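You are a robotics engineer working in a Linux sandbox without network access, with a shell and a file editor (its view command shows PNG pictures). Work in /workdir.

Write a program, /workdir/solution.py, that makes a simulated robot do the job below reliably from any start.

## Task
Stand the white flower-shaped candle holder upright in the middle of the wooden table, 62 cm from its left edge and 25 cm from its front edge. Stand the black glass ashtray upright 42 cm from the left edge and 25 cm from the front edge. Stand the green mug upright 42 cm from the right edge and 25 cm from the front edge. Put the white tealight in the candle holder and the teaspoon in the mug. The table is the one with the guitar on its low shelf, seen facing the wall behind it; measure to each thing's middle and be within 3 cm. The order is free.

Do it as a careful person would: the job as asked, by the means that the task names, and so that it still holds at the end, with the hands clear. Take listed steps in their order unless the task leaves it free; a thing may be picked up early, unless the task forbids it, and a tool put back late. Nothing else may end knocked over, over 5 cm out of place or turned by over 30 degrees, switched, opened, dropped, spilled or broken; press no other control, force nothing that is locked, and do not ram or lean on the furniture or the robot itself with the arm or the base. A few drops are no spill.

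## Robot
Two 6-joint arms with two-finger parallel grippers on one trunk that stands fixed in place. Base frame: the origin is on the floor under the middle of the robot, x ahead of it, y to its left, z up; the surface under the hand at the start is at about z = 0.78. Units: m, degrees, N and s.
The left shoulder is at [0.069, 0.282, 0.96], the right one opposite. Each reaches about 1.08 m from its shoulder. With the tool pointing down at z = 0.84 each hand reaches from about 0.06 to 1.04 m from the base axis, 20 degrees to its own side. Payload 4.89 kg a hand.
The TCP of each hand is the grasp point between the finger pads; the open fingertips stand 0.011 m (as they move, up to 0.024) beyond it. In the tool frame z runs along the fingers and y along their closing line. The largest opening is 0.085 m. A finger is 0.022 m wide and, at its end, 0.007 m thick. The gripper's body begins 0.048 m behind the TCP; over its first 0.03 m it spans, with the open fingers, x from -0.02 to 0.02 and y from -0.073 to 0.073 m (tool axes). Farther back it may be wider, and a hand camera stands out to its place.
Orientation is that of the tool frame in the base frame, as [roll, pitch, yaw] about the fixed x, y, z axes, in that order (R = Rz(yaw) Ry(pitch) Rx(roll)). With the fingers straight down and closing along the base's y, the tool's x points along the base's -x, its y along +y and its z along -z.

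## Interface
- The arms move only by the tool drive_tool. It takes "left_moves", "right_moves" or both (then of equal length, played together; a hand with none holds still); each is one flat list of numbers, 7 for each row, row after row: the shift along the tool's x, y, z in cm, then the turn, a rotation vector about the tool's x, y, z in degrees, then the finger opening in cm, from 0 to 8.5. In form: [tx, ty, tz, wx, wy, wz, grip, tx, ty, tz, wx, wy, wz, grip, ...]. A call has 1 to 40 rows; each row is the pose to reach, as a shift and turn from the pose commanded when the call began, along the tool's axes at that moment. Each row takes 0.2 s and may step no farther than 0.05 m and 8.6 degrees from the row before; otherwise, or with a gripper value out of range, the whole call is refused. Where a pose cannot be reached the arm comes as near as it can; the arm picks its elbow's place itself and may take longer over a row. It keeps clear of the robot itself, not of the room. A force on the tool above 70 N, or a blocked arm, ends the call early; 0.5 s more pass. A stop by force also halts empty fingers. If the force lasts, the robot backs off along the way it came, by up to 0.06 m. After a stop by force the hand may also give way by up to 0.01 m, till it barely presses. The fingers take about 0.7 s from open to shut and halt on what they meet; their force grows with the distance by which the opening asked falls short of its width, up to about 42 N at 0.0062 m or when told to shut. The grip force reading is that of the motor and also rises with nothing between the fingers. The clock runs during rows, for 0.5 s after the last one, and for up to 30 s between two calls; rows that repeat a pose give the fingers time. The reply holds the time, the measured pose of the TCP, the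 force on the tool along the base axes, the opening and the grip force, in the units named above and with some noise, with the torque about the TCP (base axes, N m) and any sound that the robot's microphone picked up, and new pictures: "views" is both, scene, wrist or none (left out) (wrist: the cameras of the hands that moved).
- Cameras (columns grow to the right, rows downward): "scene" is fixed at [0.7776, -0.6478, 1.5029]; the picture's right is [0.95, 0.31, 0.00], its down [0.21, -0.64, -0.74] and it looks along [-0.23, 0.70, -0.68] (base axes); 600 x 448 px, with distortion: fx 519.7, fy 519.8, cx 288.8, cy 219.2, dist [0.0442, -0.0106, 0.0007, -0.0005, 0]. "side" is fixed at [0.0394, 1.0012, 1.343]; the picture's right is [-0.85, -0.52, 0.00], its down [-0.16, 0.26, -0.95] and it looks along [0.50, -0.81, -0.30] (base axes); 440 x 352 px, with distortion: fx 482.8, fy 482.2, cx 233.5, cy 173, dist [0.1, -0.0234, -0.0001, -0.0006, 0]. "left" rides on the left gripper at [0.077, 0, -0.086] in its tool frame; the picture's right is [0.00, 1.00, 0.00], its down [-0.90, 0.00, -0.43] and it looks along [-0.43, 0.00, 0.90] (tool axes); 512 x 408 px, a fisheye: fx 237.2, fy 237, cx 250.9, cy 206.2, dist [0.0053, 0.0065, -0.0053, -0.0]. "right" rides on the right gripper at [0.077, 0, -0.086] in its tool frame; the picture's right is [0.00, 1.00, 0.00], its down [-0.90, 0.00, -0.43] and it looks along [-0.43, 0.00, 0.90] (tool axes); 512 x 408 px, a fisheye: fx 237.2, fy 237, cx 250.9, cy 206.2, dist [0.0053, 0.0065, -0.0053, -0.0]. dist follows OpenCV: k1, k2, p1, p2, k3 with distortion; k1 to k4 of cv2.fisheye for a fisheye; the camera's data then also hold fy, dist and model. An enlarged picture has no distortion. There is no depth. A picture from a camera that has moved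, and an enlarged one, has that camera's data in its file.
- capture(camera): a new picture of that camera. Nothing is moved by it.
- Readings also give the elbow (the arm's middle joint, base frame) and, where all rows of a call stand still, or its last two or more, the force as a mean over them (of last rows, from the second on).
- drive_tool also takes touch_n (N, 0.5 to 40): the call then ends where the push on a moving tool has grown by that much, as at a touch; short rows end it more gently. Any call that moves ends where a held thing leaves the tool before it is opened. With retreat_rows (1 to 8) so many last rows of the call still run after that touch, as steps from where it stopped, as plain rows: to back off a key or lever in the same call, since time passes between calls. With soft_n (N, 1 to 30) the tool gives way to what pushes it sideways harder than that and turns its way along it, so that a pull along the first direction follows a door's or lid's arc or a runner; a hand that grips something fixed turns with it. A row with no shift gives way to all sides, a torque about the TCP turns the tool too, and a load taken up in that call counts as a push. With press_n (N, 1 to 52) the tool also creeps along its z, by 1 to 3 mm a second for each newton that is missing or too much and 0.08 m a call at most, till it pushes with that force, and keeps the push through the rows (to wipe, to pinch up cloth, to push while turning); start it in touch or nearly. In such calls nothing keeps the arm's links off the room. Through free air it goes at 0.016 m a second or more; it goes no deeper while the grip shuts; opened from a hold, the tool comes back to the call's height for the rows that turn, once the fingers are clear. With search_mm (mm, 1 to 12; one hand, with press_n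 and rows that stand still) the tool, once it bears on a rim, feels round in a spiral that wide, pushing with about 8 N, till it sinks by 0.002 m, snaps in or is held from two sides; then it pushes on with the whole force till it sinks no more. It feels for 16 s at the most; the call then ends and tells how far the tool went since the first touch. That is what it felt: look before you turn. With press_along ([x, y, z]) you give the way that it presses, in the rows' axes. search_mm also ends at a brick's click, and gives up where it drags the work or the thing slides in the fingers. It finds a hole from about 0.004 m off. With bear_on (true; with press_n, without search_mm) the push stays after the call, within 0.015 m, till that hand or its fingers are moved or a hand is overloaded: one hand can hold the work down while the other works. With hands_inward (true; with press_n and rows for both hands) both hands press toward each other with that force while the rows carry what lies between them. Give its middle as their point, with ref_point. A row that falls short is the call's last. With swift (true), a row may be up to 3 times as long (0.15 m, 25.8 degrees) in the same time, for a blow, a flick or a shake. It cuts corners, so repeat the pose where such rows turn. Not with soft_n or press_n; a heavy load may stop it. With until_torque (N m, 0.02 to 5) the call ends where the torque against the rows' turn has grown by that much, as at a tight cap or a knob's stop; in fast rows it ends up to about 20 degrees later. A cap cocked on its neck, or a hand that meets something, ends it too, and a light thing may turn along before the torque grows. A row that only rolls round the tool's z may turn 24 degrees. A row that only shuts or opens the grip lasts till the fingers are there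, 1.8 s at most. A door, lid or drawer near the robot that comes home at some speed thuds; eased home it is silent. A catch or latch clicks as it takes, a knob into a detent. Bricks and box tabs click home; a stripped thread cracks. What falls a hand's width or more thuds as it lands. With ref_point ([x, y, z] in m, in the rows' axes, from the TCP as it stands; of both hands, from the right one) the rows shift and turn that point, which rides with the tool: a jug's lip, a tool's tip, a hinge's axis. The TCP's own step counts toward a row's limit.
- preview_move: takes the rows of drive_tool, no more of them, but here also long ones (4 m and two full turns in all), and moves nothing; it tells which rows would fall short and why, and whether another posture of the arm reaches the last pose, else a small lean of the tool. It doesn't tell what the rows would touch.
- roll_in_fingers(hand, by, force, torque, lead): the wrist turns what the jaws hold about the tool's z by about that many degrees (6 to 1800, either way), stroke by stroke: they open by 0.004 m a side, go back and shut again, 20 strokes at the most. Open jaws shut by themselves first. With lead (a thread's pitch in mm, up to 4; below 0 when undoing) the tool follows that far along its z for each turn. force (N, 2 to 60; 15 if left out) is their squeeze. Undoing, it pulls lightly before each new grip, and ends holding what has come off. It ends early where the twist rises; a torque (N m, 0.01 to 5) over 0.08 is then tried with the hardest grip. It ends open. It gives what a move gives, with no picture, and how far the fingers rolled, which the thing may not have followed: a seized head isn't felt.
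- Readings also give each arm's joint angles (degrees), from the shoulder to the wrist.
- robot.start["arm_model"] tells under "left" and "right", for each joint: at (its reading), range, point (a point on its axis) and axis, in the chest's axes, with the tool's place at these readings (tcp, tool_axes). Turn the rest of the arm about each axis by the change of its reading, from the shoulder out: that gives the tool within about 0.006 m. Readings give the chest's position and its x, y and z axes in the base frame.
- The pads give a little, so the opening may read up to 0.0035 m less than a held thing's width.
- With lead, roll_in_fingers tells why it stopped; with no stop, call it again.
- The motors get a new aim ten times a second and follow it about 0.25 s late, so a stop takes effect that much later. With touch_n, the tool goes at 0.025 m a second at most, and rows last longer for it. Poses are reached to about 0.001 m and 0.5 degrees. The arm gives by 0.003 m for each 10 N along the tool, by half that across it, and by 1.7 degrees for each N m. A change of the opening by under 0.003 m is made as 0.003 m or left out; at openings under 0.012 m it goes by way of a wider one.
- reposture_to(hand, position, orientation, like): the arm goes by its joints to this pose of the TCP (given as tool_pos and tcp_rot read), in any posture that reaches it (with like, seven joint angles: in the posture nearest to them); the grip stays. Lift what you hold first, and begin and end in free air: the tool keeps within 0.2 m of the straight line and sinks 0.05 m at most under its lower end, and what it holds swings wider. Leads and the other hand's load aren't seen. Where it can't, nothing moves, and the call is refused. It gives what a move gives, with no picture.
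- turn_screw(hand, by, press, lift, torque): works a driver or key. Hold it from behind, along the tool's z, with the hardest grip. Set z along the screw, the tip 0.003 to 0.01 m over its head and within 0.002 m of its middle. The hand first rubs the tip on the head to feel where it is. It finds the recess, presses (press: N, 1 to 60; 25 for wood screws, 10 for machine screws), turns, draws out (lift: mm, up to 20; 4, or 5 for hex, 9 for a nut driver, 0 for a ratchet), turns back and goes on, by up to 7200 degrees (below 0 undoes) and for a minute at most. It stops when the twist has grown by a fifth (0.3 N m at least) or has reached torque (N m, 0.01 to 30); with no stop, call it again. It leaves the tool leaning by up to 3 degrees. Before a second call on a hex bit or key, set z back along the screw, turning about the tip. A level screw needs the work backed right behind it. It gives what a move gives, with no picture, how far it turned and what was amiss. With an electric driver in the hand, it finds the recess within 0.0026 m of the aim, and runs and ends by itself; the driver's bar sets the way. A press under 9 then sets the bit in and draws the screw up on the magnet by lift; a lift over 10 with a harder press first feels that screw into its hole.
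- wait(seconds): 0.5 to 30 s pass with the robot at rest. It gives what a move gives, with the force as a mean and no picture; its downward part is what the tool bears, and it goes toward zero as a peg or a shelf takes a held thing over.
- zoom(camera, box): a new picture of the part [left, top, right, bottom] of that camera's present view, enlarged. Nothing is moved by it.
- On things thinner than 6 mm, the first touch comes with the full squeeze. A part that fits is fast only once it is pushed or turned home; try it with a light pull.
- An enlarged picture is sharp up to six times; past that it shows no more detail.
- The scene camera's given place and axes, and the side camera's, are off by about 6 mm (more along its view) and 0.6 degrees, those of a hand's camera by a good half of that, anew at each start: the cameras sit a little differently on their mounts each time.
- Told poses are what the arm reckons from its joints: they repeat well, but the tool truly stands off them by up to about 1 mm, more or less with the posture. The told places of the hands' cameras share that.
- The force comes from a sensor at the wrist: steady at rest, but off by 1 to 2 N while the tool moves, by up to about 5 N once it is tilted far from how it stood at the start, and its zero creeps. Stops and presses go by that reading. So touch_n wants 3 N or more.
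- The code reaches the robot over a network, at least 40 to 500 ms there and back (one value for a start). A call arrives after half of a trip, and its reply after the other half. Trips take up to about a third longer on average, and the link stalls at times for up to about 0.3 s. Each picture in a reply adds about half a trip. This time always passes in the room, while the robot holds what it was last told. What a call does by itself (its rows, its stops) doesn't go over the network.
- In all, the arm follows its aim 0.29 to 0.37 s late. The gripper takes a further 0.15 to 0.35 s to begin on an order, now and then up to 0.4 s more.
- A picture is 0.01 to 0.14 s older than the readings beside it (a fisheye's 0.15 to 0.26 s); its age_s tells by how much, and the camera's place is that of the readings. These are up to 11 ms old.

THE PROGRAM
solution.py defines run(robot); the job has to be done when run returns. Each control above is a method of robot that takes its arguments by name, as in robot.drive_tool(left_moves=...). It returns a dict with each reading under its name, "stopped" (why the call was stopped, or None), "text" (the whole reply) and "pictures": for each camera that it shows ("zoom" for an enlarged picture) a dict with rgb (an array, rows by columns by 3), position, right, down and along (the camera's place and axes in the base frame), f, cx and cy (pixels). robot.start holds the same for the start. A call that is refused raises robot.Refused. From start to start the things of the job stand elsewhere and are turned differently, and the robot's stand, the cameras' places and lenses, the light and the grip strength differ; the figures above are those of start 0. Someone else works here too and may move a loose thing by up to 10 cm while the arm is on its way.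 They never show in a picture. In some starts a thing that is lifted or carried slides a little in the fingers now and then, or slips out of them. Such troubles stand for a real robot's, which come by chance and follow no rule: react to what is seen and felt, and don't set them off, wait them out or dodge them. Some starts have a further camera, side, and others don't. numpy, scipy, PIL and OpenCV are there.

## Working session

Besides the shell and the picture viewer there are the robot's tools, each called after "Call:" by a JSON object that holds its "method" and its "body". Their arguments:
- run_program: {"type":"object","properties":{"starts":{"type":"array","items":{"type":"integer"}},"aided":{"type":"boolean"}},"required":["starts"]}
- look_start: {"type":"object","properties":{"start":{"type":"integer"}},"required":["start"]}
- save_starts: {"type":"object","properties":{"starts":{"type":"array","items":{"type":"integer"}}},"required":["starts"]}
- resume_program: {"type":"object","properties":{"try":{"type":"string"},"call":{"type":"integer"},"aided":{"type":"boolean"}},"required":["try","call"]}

Start 0 reads:
time: 0.0
left_tool_pos: [0.6608, 0.3264, 1.0904]
left_tcp_rot: [-180.0, 0.0, -180.0]
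left_wrist_force: [0.0, 0.0, 0.0]
left_ft_torque: [0.0, 0.0, 0.0]
left_finger_gap: 0.0853
left_finger_force: 0.0
left_joint angles: [-3.9, 14.0, 0.0, 81.8, 95.9, 90.0, -3.9]
left_elbow: [0.1629, 0.42, 1.3719]
right_tool_pos: [0.5148, -0.2216, 1.1781]
right_tcp_rot: [180.0, -0.1, 180.0]
right_wrist_force: [0.0, 0.0, 0.0]
right_ft_torque: [0.0, 0.0, 0.0]
right_finger_gap: 0.0853
right_finger_force: 0.0
right_joint angles: [7.9, -1.6, 0.0, 86.5, 84.8, 90.0, 7.9]
right_elbow: [0.047, -0.415, 1.385]
chest position: [0.0001, 0.0, 0.96]
chest axes: [[1.0, -0.0002, 0.0], [0.0002, 1.0, 0.0], [0.0, 0.0, 1.0]]
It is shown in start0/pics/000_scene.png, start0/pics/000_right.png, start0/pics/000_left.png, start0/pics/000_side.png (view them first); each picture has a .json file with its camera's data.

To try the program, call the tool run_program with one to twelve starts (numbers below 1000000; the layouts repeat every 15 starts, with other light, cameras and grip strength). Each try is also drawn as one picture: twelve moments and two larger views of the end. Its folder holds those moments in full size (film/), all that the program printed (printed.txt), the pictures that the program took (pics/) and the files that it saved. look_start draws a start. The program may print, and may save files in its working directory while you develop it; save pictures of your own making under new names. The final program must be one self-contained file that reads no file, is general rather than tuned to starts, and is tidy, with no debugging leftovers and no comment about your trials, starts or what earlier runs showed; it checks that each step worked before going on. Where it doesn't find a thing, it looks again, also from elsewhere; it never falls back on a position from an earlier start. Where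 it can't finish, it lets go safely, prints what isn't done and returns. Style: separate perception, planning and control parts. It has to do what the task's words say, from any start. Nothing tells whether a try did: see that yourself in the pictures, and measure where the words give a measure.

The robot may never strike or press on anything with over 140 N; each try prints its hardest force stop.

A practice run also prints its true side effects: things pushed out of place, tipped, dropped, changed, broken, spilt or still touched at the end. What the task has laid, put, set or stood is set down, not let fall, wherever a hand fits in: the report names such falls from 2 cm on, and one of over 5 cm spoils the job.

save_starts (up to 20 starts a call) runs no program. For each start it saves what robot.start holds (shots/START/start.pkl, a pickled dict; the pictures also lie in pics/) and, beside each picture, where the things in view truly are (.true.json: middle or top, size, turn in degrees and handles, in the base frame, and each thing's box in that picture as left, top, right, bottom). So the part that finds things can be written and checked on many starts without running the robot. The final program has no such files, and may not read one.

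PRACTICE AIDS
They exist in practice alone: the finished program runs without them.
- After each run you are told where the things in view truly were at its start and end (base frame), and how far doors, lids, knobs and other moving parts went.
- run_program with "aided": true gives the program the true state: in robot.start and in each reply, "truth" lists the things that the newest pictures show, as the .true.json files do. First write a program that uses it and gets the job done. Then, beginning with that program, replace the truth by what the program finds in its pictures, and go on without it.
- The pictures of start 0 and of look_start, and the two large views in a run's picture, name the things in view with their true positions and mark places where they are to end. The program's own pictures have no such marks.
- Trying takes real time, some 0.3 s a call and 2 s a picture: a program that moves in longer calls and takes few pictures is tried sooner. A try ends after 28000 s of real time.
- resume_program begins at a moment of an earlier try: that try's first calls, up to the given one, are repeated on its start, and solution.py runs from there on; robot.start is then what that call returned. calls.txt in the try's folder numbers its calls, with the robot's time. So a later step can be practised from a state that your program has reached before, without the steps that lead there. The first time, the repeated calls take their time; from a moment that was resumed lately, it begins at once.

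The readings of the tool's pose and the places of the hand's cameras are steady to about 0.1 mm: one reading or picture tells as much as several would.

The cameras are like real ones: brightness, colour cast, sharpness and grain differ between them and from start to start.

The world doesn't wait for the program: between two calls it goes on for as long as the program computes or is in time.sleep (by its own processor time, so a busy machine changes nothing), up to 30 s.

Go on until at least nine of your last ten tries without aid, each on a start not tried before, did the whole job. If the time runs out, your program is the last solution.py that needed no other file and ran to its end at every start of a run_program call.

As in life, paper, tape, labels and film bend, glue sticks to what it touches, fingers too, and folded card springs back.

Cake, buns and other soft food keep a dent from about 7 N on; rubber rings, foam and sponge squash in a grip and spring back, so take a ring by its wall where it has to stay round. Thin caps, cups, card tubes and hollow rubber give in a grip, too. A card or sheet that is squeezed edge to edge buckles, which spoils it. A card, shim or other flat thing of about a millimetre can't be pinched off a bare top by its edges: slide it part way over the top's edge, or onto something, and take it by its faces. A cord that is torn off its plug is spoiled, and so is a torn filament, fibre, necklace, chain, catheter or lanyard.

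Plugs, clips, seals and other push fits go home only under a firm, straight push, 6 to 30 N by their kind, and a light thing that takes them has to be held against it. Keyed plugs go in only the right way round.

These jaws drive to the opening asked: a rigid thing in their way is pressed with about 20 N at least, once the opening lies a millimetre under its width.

```bash
cd /workdir; ls -laR . | head -50; for f in start0/pics/*.json; do echo $f; cat $f; echo; done; nproc; free -g; python3 -V; pip list 2>/dev/null
```

```text
.:
total 16
drwxr-xr-x  4 agent agent 4096 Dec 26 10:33 .
drwxr-xr-x 22 root  root  4096 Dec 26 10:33 ..
drwxr-xr-x  2 agent agent 4096 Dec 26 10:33 pics
drwxr-xr-x  3 agent agent 4096 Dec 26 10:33 start0

./pics:
total 8
drwxr-xr-x 2 agent agent 4096 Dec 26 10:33 .
drwxr-xr-x 4 agent agent 4096 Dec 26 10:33 ..

./start0:
total 12
drwxr-xr-x 3 agent agent 4096 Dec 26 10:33 .
drwxr-xr-x 4 agent agent 4096 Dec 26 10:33 ..
drwxr-xr-x 2 agent agent 4096 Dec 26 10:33 pics

./start0/pics:
total 1064
drwxr-xr-x 2 agent agent   4096 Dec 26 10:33 .
drwxr-xr-x 3 agent agent   4096 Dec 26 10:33 ..
-rw-r--r-- 1 agent agent    269 Jan  1  1970 000_left.json
-rw-r--r-- 1 agent agent 262388 Jan  1  1970 000_left.png
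-rw-r--r-- 1 agent agent    269 Jan  1  1970 000_right.json
-rw-r--r-- 1 agent agent 248458 Jan  1  1970 000_right.png
-rw-r--r-- 1 agent agent    276 Jan  1  1970 000_scene.json
-rw-r--r-- 1 agent agent 336979 Jan  1  1970 000_scene.png
-rw-r--r-- 1 agent agent    273 Jan  1  1970 000_side.json
-rw-r--r-- 1 agent agent 205577 Jan  1  1970 000_side.png
start0/pics/000_left.json
{"position": [0.5839, 0.3262, 1.1759], "right": [0.0011, 1.0, -0.0003], "down": [0.903, -0.0008, 0.4297], "along": [0.4297, -0.0008, -0.903], "f": 237.2, "cx": 250.9, "cy": 206.2, "fy": 237.0, "dist": [0.0053, 0.0065, -0.0053, -0.0], "model": "fisheye", "age_s": 0.187}
start0/pics/000_right.json
{"position": [0.4381, -0.2216, 1.2638], "right": [0.0011, 1.0, -0.0006], "down": [0.9036, -0.0007, 0.4283], "along": [0.4283, -0.001, -0.9036], "f": 237.2, "cx": 250.9, "cy": 206.2, "fy": 237.0, "dist": [0.0053, 0.0065, -0.0053, -0.0], "model": "fisheye", "age_s": 0.2}
start0/pics/000_scene.json
{"position": [0.7776, -0.6478, 1.5029], "right": [0.9495, 0.3137, 0.0], "down": [0.2122, -0.6423, -0.7365], "along": [-0.231, 0.6993, -0.6765], "f": 519.7, "cx": 288.8, "cy": 219.2, "fy": 519.8, "dist": [0.0442, -0.0106, 0.0007, -0.0005, 0], "model": "radial", "age_s": 0.052}
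start0/pics/000_side.json
{"position": [0.0394, 1.0012, 1.343], "right": [-0.853, -0.522, 0.0], "down": [-0.1591, 0.2599, -0.9524], "along": [0.4971, -0.8124, -0.3047], "f": 482.8, "cx": 233.5, "cy": 173.0, "fy": 482.2, "dist": [0.1, -0.0234, -0.0001, -0.0006, 0], "model": "radial", "age_s": 0.038}
2
               total        used        free      shared  buff/cache   available
Mem:               3           0           3           0           0           3
Swap:              0           0           0
Python 3.13.15
```

View /workdir/start0/pics/000_scene.png

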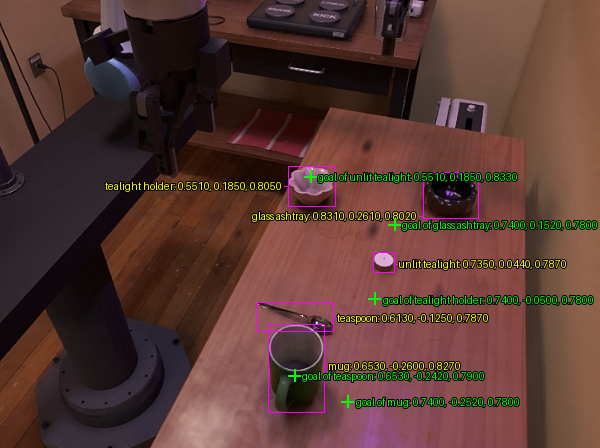

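View /workdir/start0/pics/000_right.png

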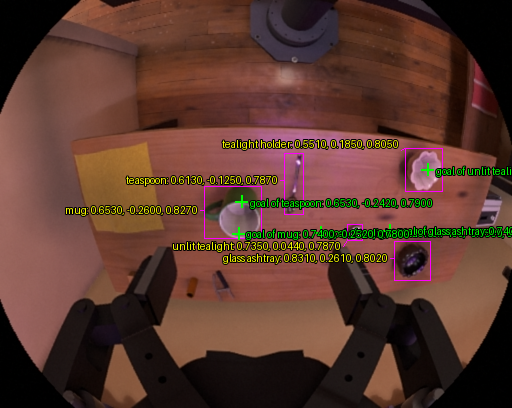

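View /workdir/start0/pics/000_left.png

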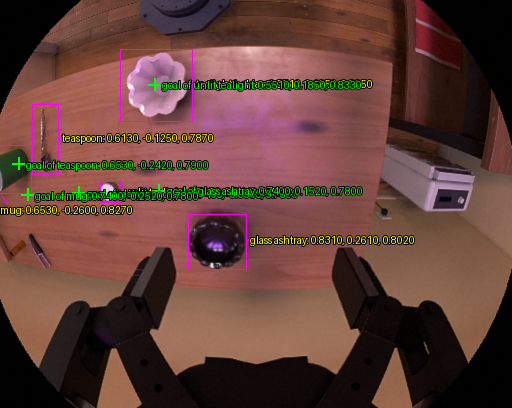

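View /workdir/start0/pics/000_side.png

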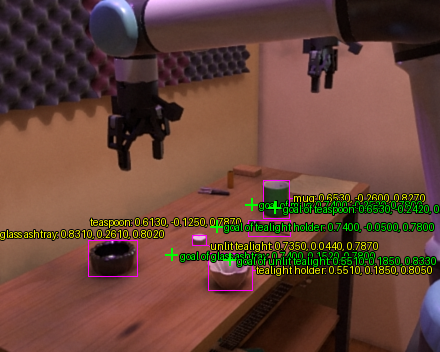

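Call:
{"method": "save_starts", "body": {"starts": [0,1,2,3,4,5,6,7,8,9,10,11,12,13,14,15,16,17,18,19]}}

```text
shots/0: start.pkl, pics/000_scene.true.json, pics/000_right.true.json, pics/000_left.true.json, pics/000_side.true.json
shots/1: start.pkl, pics/000_scene.true.json, pics/000_right.true.json, pics/000_left.true.json, pics/000_side.true.json
shots/2: start.pkl, pics/000_scene.true.json, pics/000_right.true.json, pics/000_left.true.json, pics/000_side.true.json
shots/3: start.pkl, pics/000_scene.true.json, pics/000_right.true.json, pics/000_left.true.json, pics/000_side.true.json
shots/4: start.pkl, pics/000_scene.true.json, pics/000_right.true.json, pics/000_left.true.json, pics/000_side.true.json
shots/5: start.pkl, pics/000_scene.true.json, pics/000_right.true.json, pics/000_left.true.json, pics/000_side.true.json
shots/6: start.pkl, pics/000_scene.true.json, pics/000_right.true.json, pics/000_left.true.json, pics/000_side.true.json
shots/7: start.pkl, pics/000_scene.true.json, pics/000_right.true.json, pics/000_left.true.json, pics/000_side.true.json
shots/8: start.pkl, pics/000_scene.true.json, pics/000_right.true.json, pics/000_left.true.json, pics/000_side.true.json
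shots/9: start.pkl, pics/000_scene.true.json, pics/000_right.true.json, pics/000_left.true.json, pics/000_side.true.json
shots/10: start.pkl, pics/000_scene.true.json, pics/000_right.true.json, pics/000_left.true.json, pics/000_side.true.json
shots/11: start.pkl, pics/000_scene.true.json, pics/000_right.true.json, pics/000_left.true.json, pics/000_side.true.json
shots/12: start.pkl, pics/000_scene.true.json, pics/000_right.true.json, pics/000_left.true.json, pics/000_side.true.json
shots/13: start.pkl, pics/000_scene.true.json, pics/000_right.true.json, pics/000_left.true.json, pics/000_side.true.json
shots/14: start.pkl, pics/000_scene.true.json, pics/000_right.true.json, pics/000_left.true.json, pics/000_side.true.json
shots/15: start.pkl, pics/000_scene.true.json, pics/000_right.true.json, pics/000_left.true.json, pics/000_side.true.json
shots/16: start.pkl, pics/000_scene.true.json, pics/000_right.true.json, pics/000_left.true.json, pics/000_side.true.json
shots/17: start.pkl, pics/000_scene.true.json, pics/000_right.true.json, pics/000_left.true.json, pics/000_side.true.json
shots/18: start.pkl, pics/000_scene.true.json, pics/000_right.true.json, pics/000_left.true.json, pics/000_side.true.json
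shots/19: start.pkl, pics/000_scene.true.json, pics/000_right.true.json, pics/000_left.true.json, pics/000_side.true.json
```

```bash
cd /workdir; python3 -c "
import numpy, scipy, cv2, PIL
print(numpy.__version__, scipy.__version__, cv2.__version__, PIL.__version__)
import pkgutil
print([m.name for m in pkgutil.iter_modules() if 'site-packages' in str(m.module_finder)])
"; which gcc g++ cc; ls -R shots | head -40
```

```text
2.3.5 1.16.1 4.12.0 12.3.0
['OpenGL', 'PIL', 'absl', 'etils', 'fsspec', 'glfw', 'importlib_resources', 'mujoco', 'numpy', 'scipy', 'typing_extensions', 'zipp']
shots:
0
1
10
11
12
13
14
15
16
17
18
19
2
3
4
5
6
7
8
9

shots/0:
pics
start.pkl

shots/0/pics:
000_left.json
000_left.png
000_left.true.json
000_right.json
000_right.png
000_right.true.json
000_scene.json
000_scene.png
000_scene.true.json
000_side.json
000_side.png
000_side.true.json
which: no gcc in (/usr/local/sbin:/usr/local/bin:/usr/sbin:/usr/bin:/sbin:/bin)
which: no g++ in (/usr/local/sbin:/usr/local/bin:/usr/sbin:/usr/bin:/sbin:/bin)
which: no cc in (/usr/local/sbin:/usr/local/bin:/usr/sbin:/usr/bin:/sbin:/bin)
```

```bash
cd /workdir; for c in scene left right side; do echo $c; cat shots/0/pics/000_$c.true.json; echo; done; python3 -c "
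import pickle
s=pickle.load(open('shots/0/start.pkl','rb'))
for k,v in s.items():
    if k=='pictures':
        for c,p in v.items(): print(c,{a:(b if a!='rgb' else b.shape) for a,b in p.items()})
    else: print(k,repr(v))
"; ls shots/*/pics | grep -c side.png
```

```text
scene
{"time_s": 0.0, "things": [{"name": "tealight holder", "centre": [0.551, 0.185, 0.805], "size": [0.086, 0.082, 0.05], "yaw": -86.0, "tilt": 0, "foot_top_z": [0.78, 0.83], "box": [288, 166, 335, 206]}, {"name": "guitar table", "top": [0.74, -0.05, 0.78], "size": [1.21, 0.46], "yaw": -90.0}, {"name": "glass ashtray", "centre": [0.831, 0.261, 0.802], "size": [0.101, 0.096, 0.045], "yaw": -152.0, "tilt": 0, "foot_top_z": [0.78, 0.825], "box": [423, 172, 478, 218]}, {"name": "mug", "centre": [0.653, -0.26, 0.827], "size": [0.116, 0.078, 0.095], "yaw": -90.0, "tilt": 0, "foot_top_z": [0.78, 0.875], "handles": [[0.653, -0.314, 0.835]], "box": [268, 324, 324, 412]}, {"name": "unlit tealight", "centre": [0.735, 0.044, 0.787], "size": [0.038, 0.037, 0.015], "yaw": -110.0, "tilt": 0, "foot_top_z": [0.78, 0.795], "box": [373, 252, 394, 272]}, {"name": "teaspoon", "centre": [0.613, -0.125, 0.787], "size": [0.14, 0.029, 0.014], "yaw": -7.0, "tilt": 0, "foot_top_z": [0.78, 0.794], "handles": [[0.594, -0.123, 0.787]], "box": [257, 302, 333, 331]}]}
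left
{"time_s": 0.0, "things": [{"name": "tealight holder", "centre": [0.551, 0.185, 0.805], "size": [0.086, 0.082, 0.05], "yaw": -86.0, "tilt": 0, "foot_top_z": [0.78, 0.83], "box": [120, 49, 192, 121]}, {"name": "guitar table", "top": [0.74, -0.05, 0.78], "size": [1.21, 0.46], "yaw": -90.0}, {"name": "glass ashtray", "centre": [0.831, 0.261, 0.802], "size": [0.101, 0.096, 0.045], "yaw": -152.0, "tilt": 0, "foot_top_z": [0.78, 0.825], "box": [188, 214, 246, 269]}, {"name": "mug", "centre": [0.653, -0.26, 0.827], "size": [0.116, 0.078, 0.095], "yaw": -90.0, "tilt": 0, "foot_top_z": [0.78, 0.875], "handles": [[0.653, -0.314, 0.835]], "box": [-16, 145, 31, 193]}, {"name": "unlit tealight", "centre": [0.735, 0.044, 0.787], "size": [0.038, 0.037, 0.015], "yaw": -110.0, "tilt": 0, "foot_top_z": [0.78, 0.795], "box": [100, 181, 120, 202]}, {"name": "teaspoon", "centre": [0.613, -0.125, 0.787], "size": [0.14, 0.029, 0.014], "yaw": -7.0, "tilt": 0, "foot_top_z": [0.78, 0.794], "handles": [[0.594, -0.123, 0.787]], "box": [32, 104, 58, 174]}]}
right
{"time_s": 0.0, "things": [{"name": "tealight holder", "centre": [0.551, 0.185, 0.805], "size": [0.086, 0.082, 0.05], "yaw": -86.0, "tilt": 0, "foot_top_z": [0.78, 0.83], "box": [405, 148, 442, 191]}, {"name": "guitar table", "top": [0.74, -0.05, 0.78], "size": [1.21, 0.46], "yaw": -90.0}, {"name": "glass ashtray", "centre": [0.831, 0.261, 0.802], "size": [0.101, 0.096, 0.045], "yaw": -152.0, "tilt": 0, "foot_top_z": [0.78, 0.825], "box": [394, 241, 430, 280]}, {"name": "mug", "centre": [0.653, -0.26, 0.827], "size": [0.116, 0.078, 0.095], "yaw": -90.0, "tilt": 0, "foot_top_z": [0.78, 0.875], "handles": [[0.653, -0.314, 0.835]], "box": [204, 186, 261, 238]}, {"name": "unlit tealight", "centre": [0.735, 0.044, 0.787], "size": [0.038, 0.037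, 0.015], "yaw": -110.0, "tilt": 0, "foot_top_z": [0.78, 0.795], "box": [347, 224, 362, 240]}, {"name": "teaspoon", "centre": [0.613, -0.125, 0.787], "size": [0.14, 0.029, 0.014], "yaw": -7.0, "tilt": 0, "foot_top_z": [0.78, 0.794], "handles": [[0.594, -0.123, 0.787]], "box": [284, 153, 303, 214]}]}
side
{"time_s": 0.0, "things": [{"name": "tealight holder", "centre": [0.551, 0.185, 0.805], "size": [0.086, 0.082, 0.05], "yaw": -86.0, "tilt": 0, "foot_top_z": [0.78, 0.83], "box": [208, 253, 252, 290]}, {"name": "guitar table", "top": [0.74, -0.05, 0.78], "size": [1.21, 0.46], "yaw": -90.0}, {"name": "glass ashtray", "centre": [0.831, 0.261, 0.802], "size": [0.101, 0.096, 0.045], "yaw": -152.0, "tilt": 0, "foot_top_z": [0.78, 0.825], "box": [88, 240, 137, 276]}, {"name": "mug", "centre": [0.653, -0.26, 0.827], "size": [0.116, 0.078, 0.095], "yaw": -90.0, "tilt": 0, "foot_top_z": [0.78, 0.875], "handles": [[0.653, -0.314, 0.835]], "box": [263, 180, 289, 218]}, {"name": "unlit tealight", "centre": [0.735, 0.044, 0.787], "size": [0.038, 0.037, 0.015], "yaw": -110.0, "tilt": 0, "foot_top_z": [0.78, 0.795], "box": [192, 235, 206, 245]}, {"name": "teaspoon", "centre": [0.613, -0.125, 0.787], "size": [0.14, 0.029, 0.014], "yaw": -7.0, "tilt": 0, "foot_top_z": [0.78, 0.794], "handles": [[0.594, -0.123, 0.787]], "box": [248, 220, 290, 236]}]}
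stopped None
text 'time: 0.0\nleft_tool_pos: [0.6608, 0.3264, 1.0904]\nleft_tcp_rot: [-180.0, 0.0, -180.0]\nleft_wrist_force: [0.0, 0.0, 0.0]\nleft_ft_torque: [0.0, 0.0, 0.0]\nleft_finger_gap: 0.0853\nleft_finger_force: 0.0\nleft_joint angles: [-3.9, 14.0, 0.0, 81.8, 95.9, 90.0, -3.9]\nleft_elbow: [0.1629, 0.42, 1.3719]\nright_tool_pos: [0.5148, -0.2216, 1.1781]\nright_tcp_rot: [180.0, -0.1, 180.0]\nright_wrist_force: [0.0, 0.0, 0.0]\nright_ft_torque: [0.0, 0.0, 0.0]\nright_finger_gap: 0.0853\nright_finger_force: 0.0\nright_joint angles: [7.9, -1.6, 0.0, 86.5, 84.8, 90.0, 7.9]\nright_elbow: [0.047, -0.415, 1.385]\nchest position: [0.0001, 0.0, 0.96]\nchest axes: [[1.0, -0.0002, 0.0], [0.0002, 1.0, 0.0], [0.0, 0.0, 1.0]]'
time 0.0
left_tool_pos [0.6608, 0.3264, 1.0904]
left_tcp_rot [-180.0, 0.0, -180.0]
left_wrist_force [0.0, 0.0, 0.0]
left_ft_torque [0.0, 0.0, 0.0]
left_finger_gap 0.0853
left_finger_force 0.0
left_joint angles [-3.9, 14.0, 0.0, 81.8, 95.9, 90.0, -3.9]
left_elbow [0.1629, 0.42, 1.3719]
right_tool_pos [0.5148, -0.2216, 1.1781]
right_tcp_rot [180.0, -0.1, 180.0]
right_wrist_force [0.0, 0.0, 0.0]
right_ft_torque [0.0, 0.0, 0.0]
right_finger_gap 0.0853
right_finger_force 0.0
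right_joint angles [7.9, -1.6, 0.0, 86.5, 84.8, 90.0, 7.9]
right_elbow [0.047, -0.415, 1.385]
chest position [0.0001, 0.0, 0.96]
chest axes [[1.0, -0.0002, 0.0], [0.0002, 1.0, 0.0], [0.0, 0.0, 1.0]]
scene {'position': array([ 0.7776, -0.6478,  1.5029]), 'right': array([0.9495, 0.3137, 0.    ]), 'down': array([ 0.2122, -0.6423, -0.7365]), 'along': array([-0.231 ,  0.6993, -0.6765]), 'f': 519.7, 'cx': 288.8, 'cy': 219.2, 'fy': 519.8, 'dist': array([ 0.0442, -0.0106,  0.0007, -0.0005,  0.    ]), 'model': 'radial', 'age_s': 0.052, 'rgb': (448, 600, 3)}
right {'position': array([ 0.4381, -0.2216,  1.2638]), 'right': array([ 1.1e-03,  1.0e+00, -6.0e-04]), 'down': array([ 9.036e-01, -7.000e-04,  4.283e-01]), 'along': array([ 0.4283, -0.001 , -0.9036]), 'f': 237.2, 'cx': 250.9, 'cy': 206.2, 'fy': 237.0, 'dist': array([ 0.0053,  0.0065, -0.0053, -0.    ]), 'model': 'fisheye', 'age_s': 0.2, 'rgb': (408, 512, 3)}
left {'position': array([0.5839, 0.3262, 1.1759]), 'right': array([ 1.1e-03,  1.0e+00, -3.0e-04]), 'down': array([ 9.030e-01, -8.000e-04,  4.297e-01]), 'along': array([ 4.297e-01, -8.000e-04, -9.030e-01]), 'f': 237.2, 'cx': 250.9, 'cy': 206.2, 'fy': 237.0, 'dist': array([ 0.0053,  0.0065, -0.0053, -0.    ]), 'model': 'fisheye', 'age_s': 0.187, 'rgb': (408, 512, 3)}
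side {'position': array([0.0394, 1.0012, 1.343 ]), 'right': array([-0.853, -0.522,  0.   ]), 'down': array([-0.1591,  0.2599, -0.9524]), 'along': array([ 0.4971, -0.8124, -0.3047]), 'f': 482.8, 'cx': 233.5, 'cy': 173.0, 'fy': 482.2, 'dist': array([ 0.1   , -0.0234, -0.0001, -0.0006,  0.    ]), 'model': 'radial', 'age_s': 0.038, 'rgb': (352, 440, 3)}
arm_model {'left': {'at': [-3.86, 14.03, 0.0, 81.84, 95.89, 90.0, -3.86], 'range': [[-170.0, 170.0], [-95.0, 112.0], [0.0, 0.0], [2.0, 164.0], [-66.0, 273.0], [-170.0, 170.0], [-175.0, 175.0]], 'point': [[0.06, 0.42, 0.0], [0.0693, 0.2823, 0.0], [0.0693, 0.2823, 0.0], [0.1633, 0.4199, 0.4123], [0.5523, 0.4462, 0.3723], [0.5609, 0.3195, 0.3723], [0.6607, 0.3262, 0.2723]], 'axis': [[0.0, 0.0, -1.0], [-0.0673, 0.9977, 0.0], [0.0, 0.0, 0.0], [-0.0673, 0.9977, 0.0], [0.0673, -0.9977, 0.0], [0.9977, 0.0673, 0.0004], [-0.0004, -0.0001, 1.0]], 'slides': [False, False, False, False, False, False, False], 'tcp': [0.6608, 0.3262, 0.1303], 'tool_axes': [[-1.0, -0.0001, -0.0004], [-0.0001, 1.0, 0.0001], [0.0004, 0.0001, -1.0]]}, 'right': {'at': [7.92, -1.65, 0.0, 86.46, 84.76, 90.0, 7.91], 'range': [[-170.0, 170.0], [-95.0, 112.0], [0.0, 0.0], [2.0, 164.0], [-66.0, 273.0], [-170.0, 170.0], [-175.0, 175.0]], 'point': [[0.06, -0.42, 0.0], [0.041, -0.2833, 0.0], [0.041, -0.2833, 0.0], [0.0469, -0.4148, 0.4248], [0.4336, -0.361, 0.4602], [0.4161, -0.2352, 0.4602], [0.5151, -0.2214, 0.3601]], 'axis': [[0.0, 0.0, 1.0], [-0.1378, 0.9905, 0.0], [0.0, 0.0, 0.0], [-0.1378, 0.9905, 0.0], [0.1378, -0.9905, 0.0], [-0.9905, -0.1378, 0.001], [-0.001, -0.0002, -1.0]], 'slides': [False, False, False, False, False, False, False], 'tcp': [0.5149, -0.2214, 0.2181], 'tool_axes': [[-1.0, -0.0001, 0.001], [-0.0001, 1.0, -0.0002], [-0.001, -0.0002, -1.0]]}}
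20
```

```bash
cd /workdir; cat > summ.py <<'E'
import pickle,json,glob,sys
import numpy as np
for i in map(int,sys.argv[1:]):
    s=pickle.load(open(f'shots/{i}/start.pkl','rb'))
    T={}
    for f in glob.glob(f'shots/{i}/pics/*.true.json'):
        for t in json.load(open(f))['things']: T[t['name']]=t
    print('---',i,'L',s['left_tool_pos'],s['left_tcp_rot'],'R',s['right_tool_pos'],s['right_tcp_rot'],'chest',s['chest position'],s['chest axes'][0],list(s['pictures']))
    for n in sorted(T):
        t=T[n]; print('   ',n,t.get('centre',t.get('top')),t['size'],t['yaw'],t.get('tilt'),t.get('handles',''))
E
python3 summ.py $(seq 0 19)
```

```text
--- 0 L [0.6608, 0.3264, 1.0904] [-180.0, 0.0, -180.0] R [0.5148, -0.2216, 1.1781] [180.0, -0.1, 180.0] chest [0.0001, 0.0, 0.96] [1.0, -0.0002, 0.0] ['scene', 'right', 'left', 'side']
    glass ashtray [0.831, 0.261, 0.802] [0.101, 0.096, 0.045] -152.0 0 
    guitar table [0.74, -0.05, 0.78] [1.21, 0.46] -90.0 None 
    mug [0.653, -0.26, 0.827] [0.116, 0.078, 0.095] -90.0 0 [[0.653, -0.314, 0.835]]
    tealight holder [0.551, 0.185, 0.805] [0.086, 0.082, 0.05] -86.0 0 
    teaspoon [0.613, -0.125, 0.787] [0.14, 0.029, 0.014] -7.0 0 [[0.594, -0.123, 0.787]]
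    unlit tealight [0.735, 0.044, 0.787] [0.038, 0.037, 0.015] -110.0 0 
--- 1 L [0.4572, 0.1258, 1.1812] [180.0, 0.0, 180.0] R [0.4885, -0.2744, 1.1941] [-180.0, 0.0, 180.0] chest [0.0, -0.0001, 0.96] [1.0, -0.0002, 0.0] ['scene', 'right', 'left', 'side']
    glass ashtray [0.829, 0.152, 0.802] [0.101, 0.096, 0.045] -147.0 0 
    guitar table [0.74, -0.05, 0.78] [1.21, 0.46] -90.0 None 
    mug [0.656, -0.342, 0.827] [0.116, 0.078, 0.095] -90.0 0 [[0.656, -0.396, 0.835]]
    tealight holder [0.547, 0.073, 0.805] [0.086, 0.082, 0.05] -135.0 0 
    teaspoon [0.555, -0.144, 0.787] [0.14, 0.029, 0.014] 5.0 0 [[0.536, -0.146, 0.787]]
    unlit tealight [0.68, -0.147, 0.787] [0.038, 0.037, 0.015] 30.0 0 
--- 2 L [0.5269, 0.1908, 1.0933] [-180.0, 0.0, 180.0] R [0.5052, -0.2434, 1.1917] [180.0, 0.0, 179.9] chest [-0.0001, 0.0002, 0.9599] [1.0, -0.0002, 0.0] ['scene', 'right', 'left', 'side']
    glass ashtray [0.705, 0.412, 0.802] [0.101, 0.096, 0.045] -129.0 0 
    guitar table [0.74, -0.05, 0.78] [1.21, 0.46] -90.0 None 
    mug [0.632, -0.207, 0.827] [0.116, 0.078, 0.095] -90.0 0 [[0.632, -0.261, 0.835]]
    tealight holder [0.657, 0.014, 0.805] [0.086, 0.082, 0.05] 139.0 0 
    teaspoon [0.575, -0.097, 0.787] [0.14, 0.029, 0.014] 160.0 0 [[0.593, -0.104, 0.787]]
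    unlit tealight [0.621, 0.286, 0.787] [0.038, 0.037, 0.015] -123.0 0 
--- 3 L [0.5113, 0.2298, 1.1044] [180.0, 0.0, 180.0] R [0.535, -0.1675, 1.1822] [180.0, 0.0, 179.9] chest [-0.0, -0.0001, 0.96] [1.0, -0.0002, 0.0] ['scene', 'right', 'left', 'side']
    glass ashtray [0.78, 0.407, 0.802] [0.101, 0.096, 0.045] -3.0 0 
    guitar table [0.79, -0.1, 0.78] [1.21, 0.46] -90.0 None 
    mug [0.657, -0.172, 0.827] [0.116, 0.078, 0.095] -90.0 0 [[0.657, -0.226, 0.835]]
    tealight holder [0.645, 0.447, 0.805] [0.086, 0.082, 0.05] 11.0 0 
    teaspoon [0.605, 0.089, 0.787] [0.14, 0.029, 0.014] 141.0 0 [[0.62, 0.077, 0.787]]
    unlit tealight [0.821, 0.011, 0.787] [0.038, 0.037, 0.015] 161.0 0 
--- 4 L [0.6068, 0.2089, 1.117] [180.0, 0.0, 180.0] R [0.5654, -0.2761, 1.1581] [-180.0, 0.0, 180.0] chest [0.0, -0.0, 0.96] [1.0, -0.0002, 0.0] ['scene', 'right', 'left', 'side']
    glass ashtray [0.823, 0.333, 0.802] [0.101, 0.096, 0.045] 146.0 0 
    guitar table [0.84, -0.1, 0.78] [1.21, 0.46] -90.0 None 
    mug [0.683, -0.326, 0.827] [0.116, 0.078, 0.095] -90.0 0 [[0.683, -0.38, 0.835]]
    tealight holder [0.876, 0.151, 0.805] [0.086, 0.082, 0.05] -113.0 0 
    teaspoon [0.71, -0.162, 0.787] [0.14, 0.029, 0.014] -92.0 0 [[0.71, -0.143, 0.787]]
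    unlit tealight [0.863, -0.009, 0.787] [0.038, 0.037, 0.015] -22.0 0 
--- 5 L [0.4975, 0.2583, 1.139] [180.0, 0.0, -180.0] R [0.5454, -0.1279, 1.1208] [180.0, 0.0, -180.0] chest [-0.0, 0.0001, 0.96] [1.0, 0.0, 0.0] ['scene', 'right', 'left', 'side']
    glass ashtray [0.917, 0.468, 0.802] [0.101, 0.096, 0.045] 10.0 0 
    guitar table [0.79, -0.1, 0.78] [1.21, 0.46] -90.0 None 
    mug [0.674, 0.191, 0.827] [0.116, 0.078, 0.095] -90.0 0 [[0.674, 0.137, 0.835]]
    tealight holder [0.827, 0.162, 0.805] [0.086, 0.082, 0.05] 179.0 0 
    teaspoon [0.799, -0.024, 0.787] [0.14, 0.029, 0.014] 174.0 0 [[0.818, -0.026, 0.787]]
    unlit tealight [0.775, 0.37, 0.787] [0.038, 0.037, 0.015] 5.0 0 
--- 6 L [0.5381, 0.3459, 1.0932] [180.0, 0.0, -180.0] R [0.5313, -0.1774, 1.1724] [-180.0, 0.0, 180.0] chest [0.0001, -0.0002, 0.9601] [1.0, 0.0, 0.0] ['scene', 'right', 'left', 'side']
    glass ashtray [0.719, 0.49, 0.802] [0.101, 0.096, 0.045] 79.0 0 
    guitar table [0.84, -0.05, 0.78] [1.21, 0.46] -90.0 None 
    mug [0.722, -0.251, 0.827] [0.116, 0.078, 0.095] -90.0 0 [[0.722, -0.305, 0.835]]
    tealight holder [0.724, 0.284, 0.805] [0.086, 0.082, 0.05] -154.0 0 
    teaspoon [0.618, 0.186, 0.787] [0.14, 0.029, 0.014] -86.0 0 [[0.617, 0.205, 0.787]]
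    unlit tealight [0.741, 0.082, 0.787] [0.038, 0.037, 0.015] 60.0 0 
--- 7 L [0.5161, 0.2194, 1.1755] [179.9, 0.0, -180.0] R [0.5161, -0.2196, 1.1928] [179.9, 0.0, 179.9] chest [0.0002, 0.0002, 0.96] [1.0, -0.0002, 0.0] ['scene', 'right', 'left', 'side']
    glass ashtray [0.79, 0.465, 0.802] [0.101, 0.096, 0.045] 115.0 0 
    guitar table [0.74, -0.1, 0.78] [1.21, 0.46] -90.0 None 
    mug [0.595, -0.23, 0.827] [0.116, 0.078, 0.095] -90.0 0 [[0.595, -0.284, 0.835]]
    tealight holder [0.814, 0.311, 0.805] [0.086, 0.082, 0.05] -17.0 0 
    teaspoon [0.569, 0.005, 0.787] [0.14, 0.029, 0.014] -11.0 0 [[0.55, 0.008, 0.787]]
    unlit tealight [0.515, 0.161, 0.787] [0.038, 0.037, 0.015] 71.0 0 
--- 8 L [0.5305, 0.3075, 1.0913] [-180.0, 0.0, 180.0] R [0.533, -0.172, 1.1678] [180.0, 0.0, -179.9] chest [0.0001, -0.0, 0.9601] [1.0, 0.0, 0.0] ['scene', 'right', 'left', 'side']
    glass ashtray [0.896, 0.378, 0.802] [0.101, 0.096, 0.045] -21.0 0 
    guitar table [0.84, 0.0, 0.78] [1.21, 0.46] -90.0 None 
    mug [0.734, -0.188, 0.827] [0.116, 0.078, 0.095] -90.0 0 [[0.734, -0.242, 0.835]]
    tealight holder [0.691, 0.323, 0.805] [0.086, 0.082, 0.05] -125.0 0 
    teaspoon [0.604, 0.186, 0.787] [0.14, 0.029, 0.014] -91.0 0 [[0.604, 0.205, 0.787]]
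    unlit tealight [0.792, 0.385, 0.787] [0.038, 0.037, 0.015] -16.0 0 
--- 9 L [0.5263, 0.3028, 1.1687] [179.9, -0.1, -180.0] R [0.4631, -0.1035, 1.1877] [180.0, 0.0, 180.0] chest [-0.0004, 0.0001, 0.9599] [1.0, 0.0, 0.0] ['scene', 'right', 'left', 'side']
    glass ashtray [0.768, 0.452, 0.802] [0.101, 0.096, 0.045] 146.0 0 
    guitar table [0.79, 0.0, 0.78] [1.21, 0.46] -90.0 None 
    mug [0.611, -0.047, 0.827] [0.116, 0.078, 0.095] -90.0 0 [[0.611, -0.101, 0.835]]
    tealight holder [0.739, 0.23, 0.805] [0.086, 0.082, 0.05] 180.0 0 
    teaspoon [0.775, -0.082, 0.787] [0.14, 0.029, 0.014] -172.0 0 [[0.794, -0.079, 0.787]]
    unlit tealight [0.708, -0.021, 0.787] [0.038, 0.037, 0.015] 178.0 0 
--- 10 L [0.6307, 0.4351, 1.1444] [-180.0, 0.0, 180.0] R [0.4637, -0.098, 1.1722] [180.0, 0.1, -179.9] chest [-0.0, 0.0002, 0.96] [1.0, 0.0, 0.0] ['scene', 'right', 'left', 'side']
    glass ashtray [0.666, 0.428, 0.802] [0.101, 0.096, 0.045] -82.0 0 
    guitar table [0.84, -0.05, 0.78] [1.21, 0.46] -90.0 None 
    mug [0.676, -0.028, 0.827] [0.116, 0.078, 0.095] -90.0 0 [[0.676, -0.082, 0.835]]
    tealight holder [0.796, 0.226, 0.805] [0.086, 0.082, 0.05] -158.0 0 
    teaspoon [0.791, -0.139, 0.787] [0.14, 0.029, 0.014] 173.0 0 [[0.81, -0.141, 0.787]]
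    unlit tealight [0.62, 0.255, 0.787] [0.038, 0.037, 0.015] -102.0 0 
--- 11 L [0.5251, 0.196, 1.1409] [180.0, -0.1, 180.0] R [0.524, -0.1988, 1.1803] [-180.0, 0.0, -180.0] chest [-0.0, 0.0001, 0.9598] [1.0, -0.0002, 0.0] ['scene', 'right', 'left', 'side']
    glass ashtray [0.683, 0.357, 0.802] [0.101, 0.096, 0.045] -124.0 0 
    guitar table [0.74, -0.1, 0.78] [1.21, 0.46] -90.0 None 
    mug [0.54, -0.188, 0.827] [0.116, 0.078, 0.095] -90.0 0 [[0.54, -0.242, 0.835]]
    tealight holder [0.724, 0.085, 0.805] [0.086, 0.082, 0.05] -15.0 0 
    teaspoon [0.565, -0.028, 0.787] [0.14, 0.029, 0.014] -5.0 0 [[0.546, -0.026, 0.787]]
    unlit tealight [0.701, -0.199, 0.787] [0.038, 0.037, 0.015] -176.0 0 
--- 12 L [0.5449, 0.1285, 1.1085] [-180.0, 0.0, 180.0] R [0.6151, -0.394, 1.1513] [-179.8, 0.0, 180.0] chest [-0.0, -0.0, 0.9601] [1.0, -0.0002, 0.0] ['scene', 'right', 'left', 'side']
    glass ashtray [0.645, 0.369, 0.802] [0.101, 0.096, 0.045] -144.0 0 
    guitar table [0.84, -0.05, 0.78] [1.21, 0.46] -90.0 None 
    mug [0.714, -0.335, 0.827] [0.116, 0.078, 0.095] -90.0 0 [[0.714, -0.389, 0.835]]Traceback (most recent call last):
  File "/workdir/summ.py", line 10, in <module>
    t=T[n]; print('   ',n,t.get('centre',t.get('top')),t['size'],t['yaw'],t.get('tilt'),t.get('handles',''))
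                                                       ~^^^^^^^^
KeyError: 'size'
```

```bash
cd /workdir; mkdir -p v; cat > mont.py <<'E'
import sys,cv2,numpy as np
def mont(files,out,cols=3,scale=1.0,labels=None):
    ims=[cv2.imread(f) if isinstance(f,str) else f for f in files]
    ims=[cv2.resize(i,None,fx=scale,fy=scale,interpolation=cv2.INTER_AREA if scale<1 else cv2.INTER_CUBIC) for i in ims]
    h=max(i.shape[0] for i in ims);w=max(i.shape[1] for i in ims)
    rows=(len(ims)+cols-1)//cols
    M=np.zeros((rows*h,cols*w,3),np.uint8)
    for k,i in enumerate(ims):
        r,c=divmod(k,cols);M[r*h:r*h+i.shape[0],c*w:c*w+i.shape[1]]=i
        l=labels[k] if labels else (files[k][-30:] if isinstance(files[k],str) else str(k))
        cv2.putText(M,l,(c*w+3,r*h+12),0,0.4,(0,255,255),1)
    cv2.imwrite(out,M)
if __name__=='__main__':
    mont(sys.argv[4:],sys.argv[1],int(sys.argv[2]),float(sys.argv[3]))
E
python3 mont.py v/a.png 3 1 $(for i in 0 1 2 3 4 5 6 7 8; do echo shots/$i/pics/000_scene.png; done)
python3 mont.py v/b.png 3 1 $(for i in 9 10 11 12 13 14 15 16 17; do echo shots/$i/pics/000_scene.png; done)
```

```text
(no output)
```

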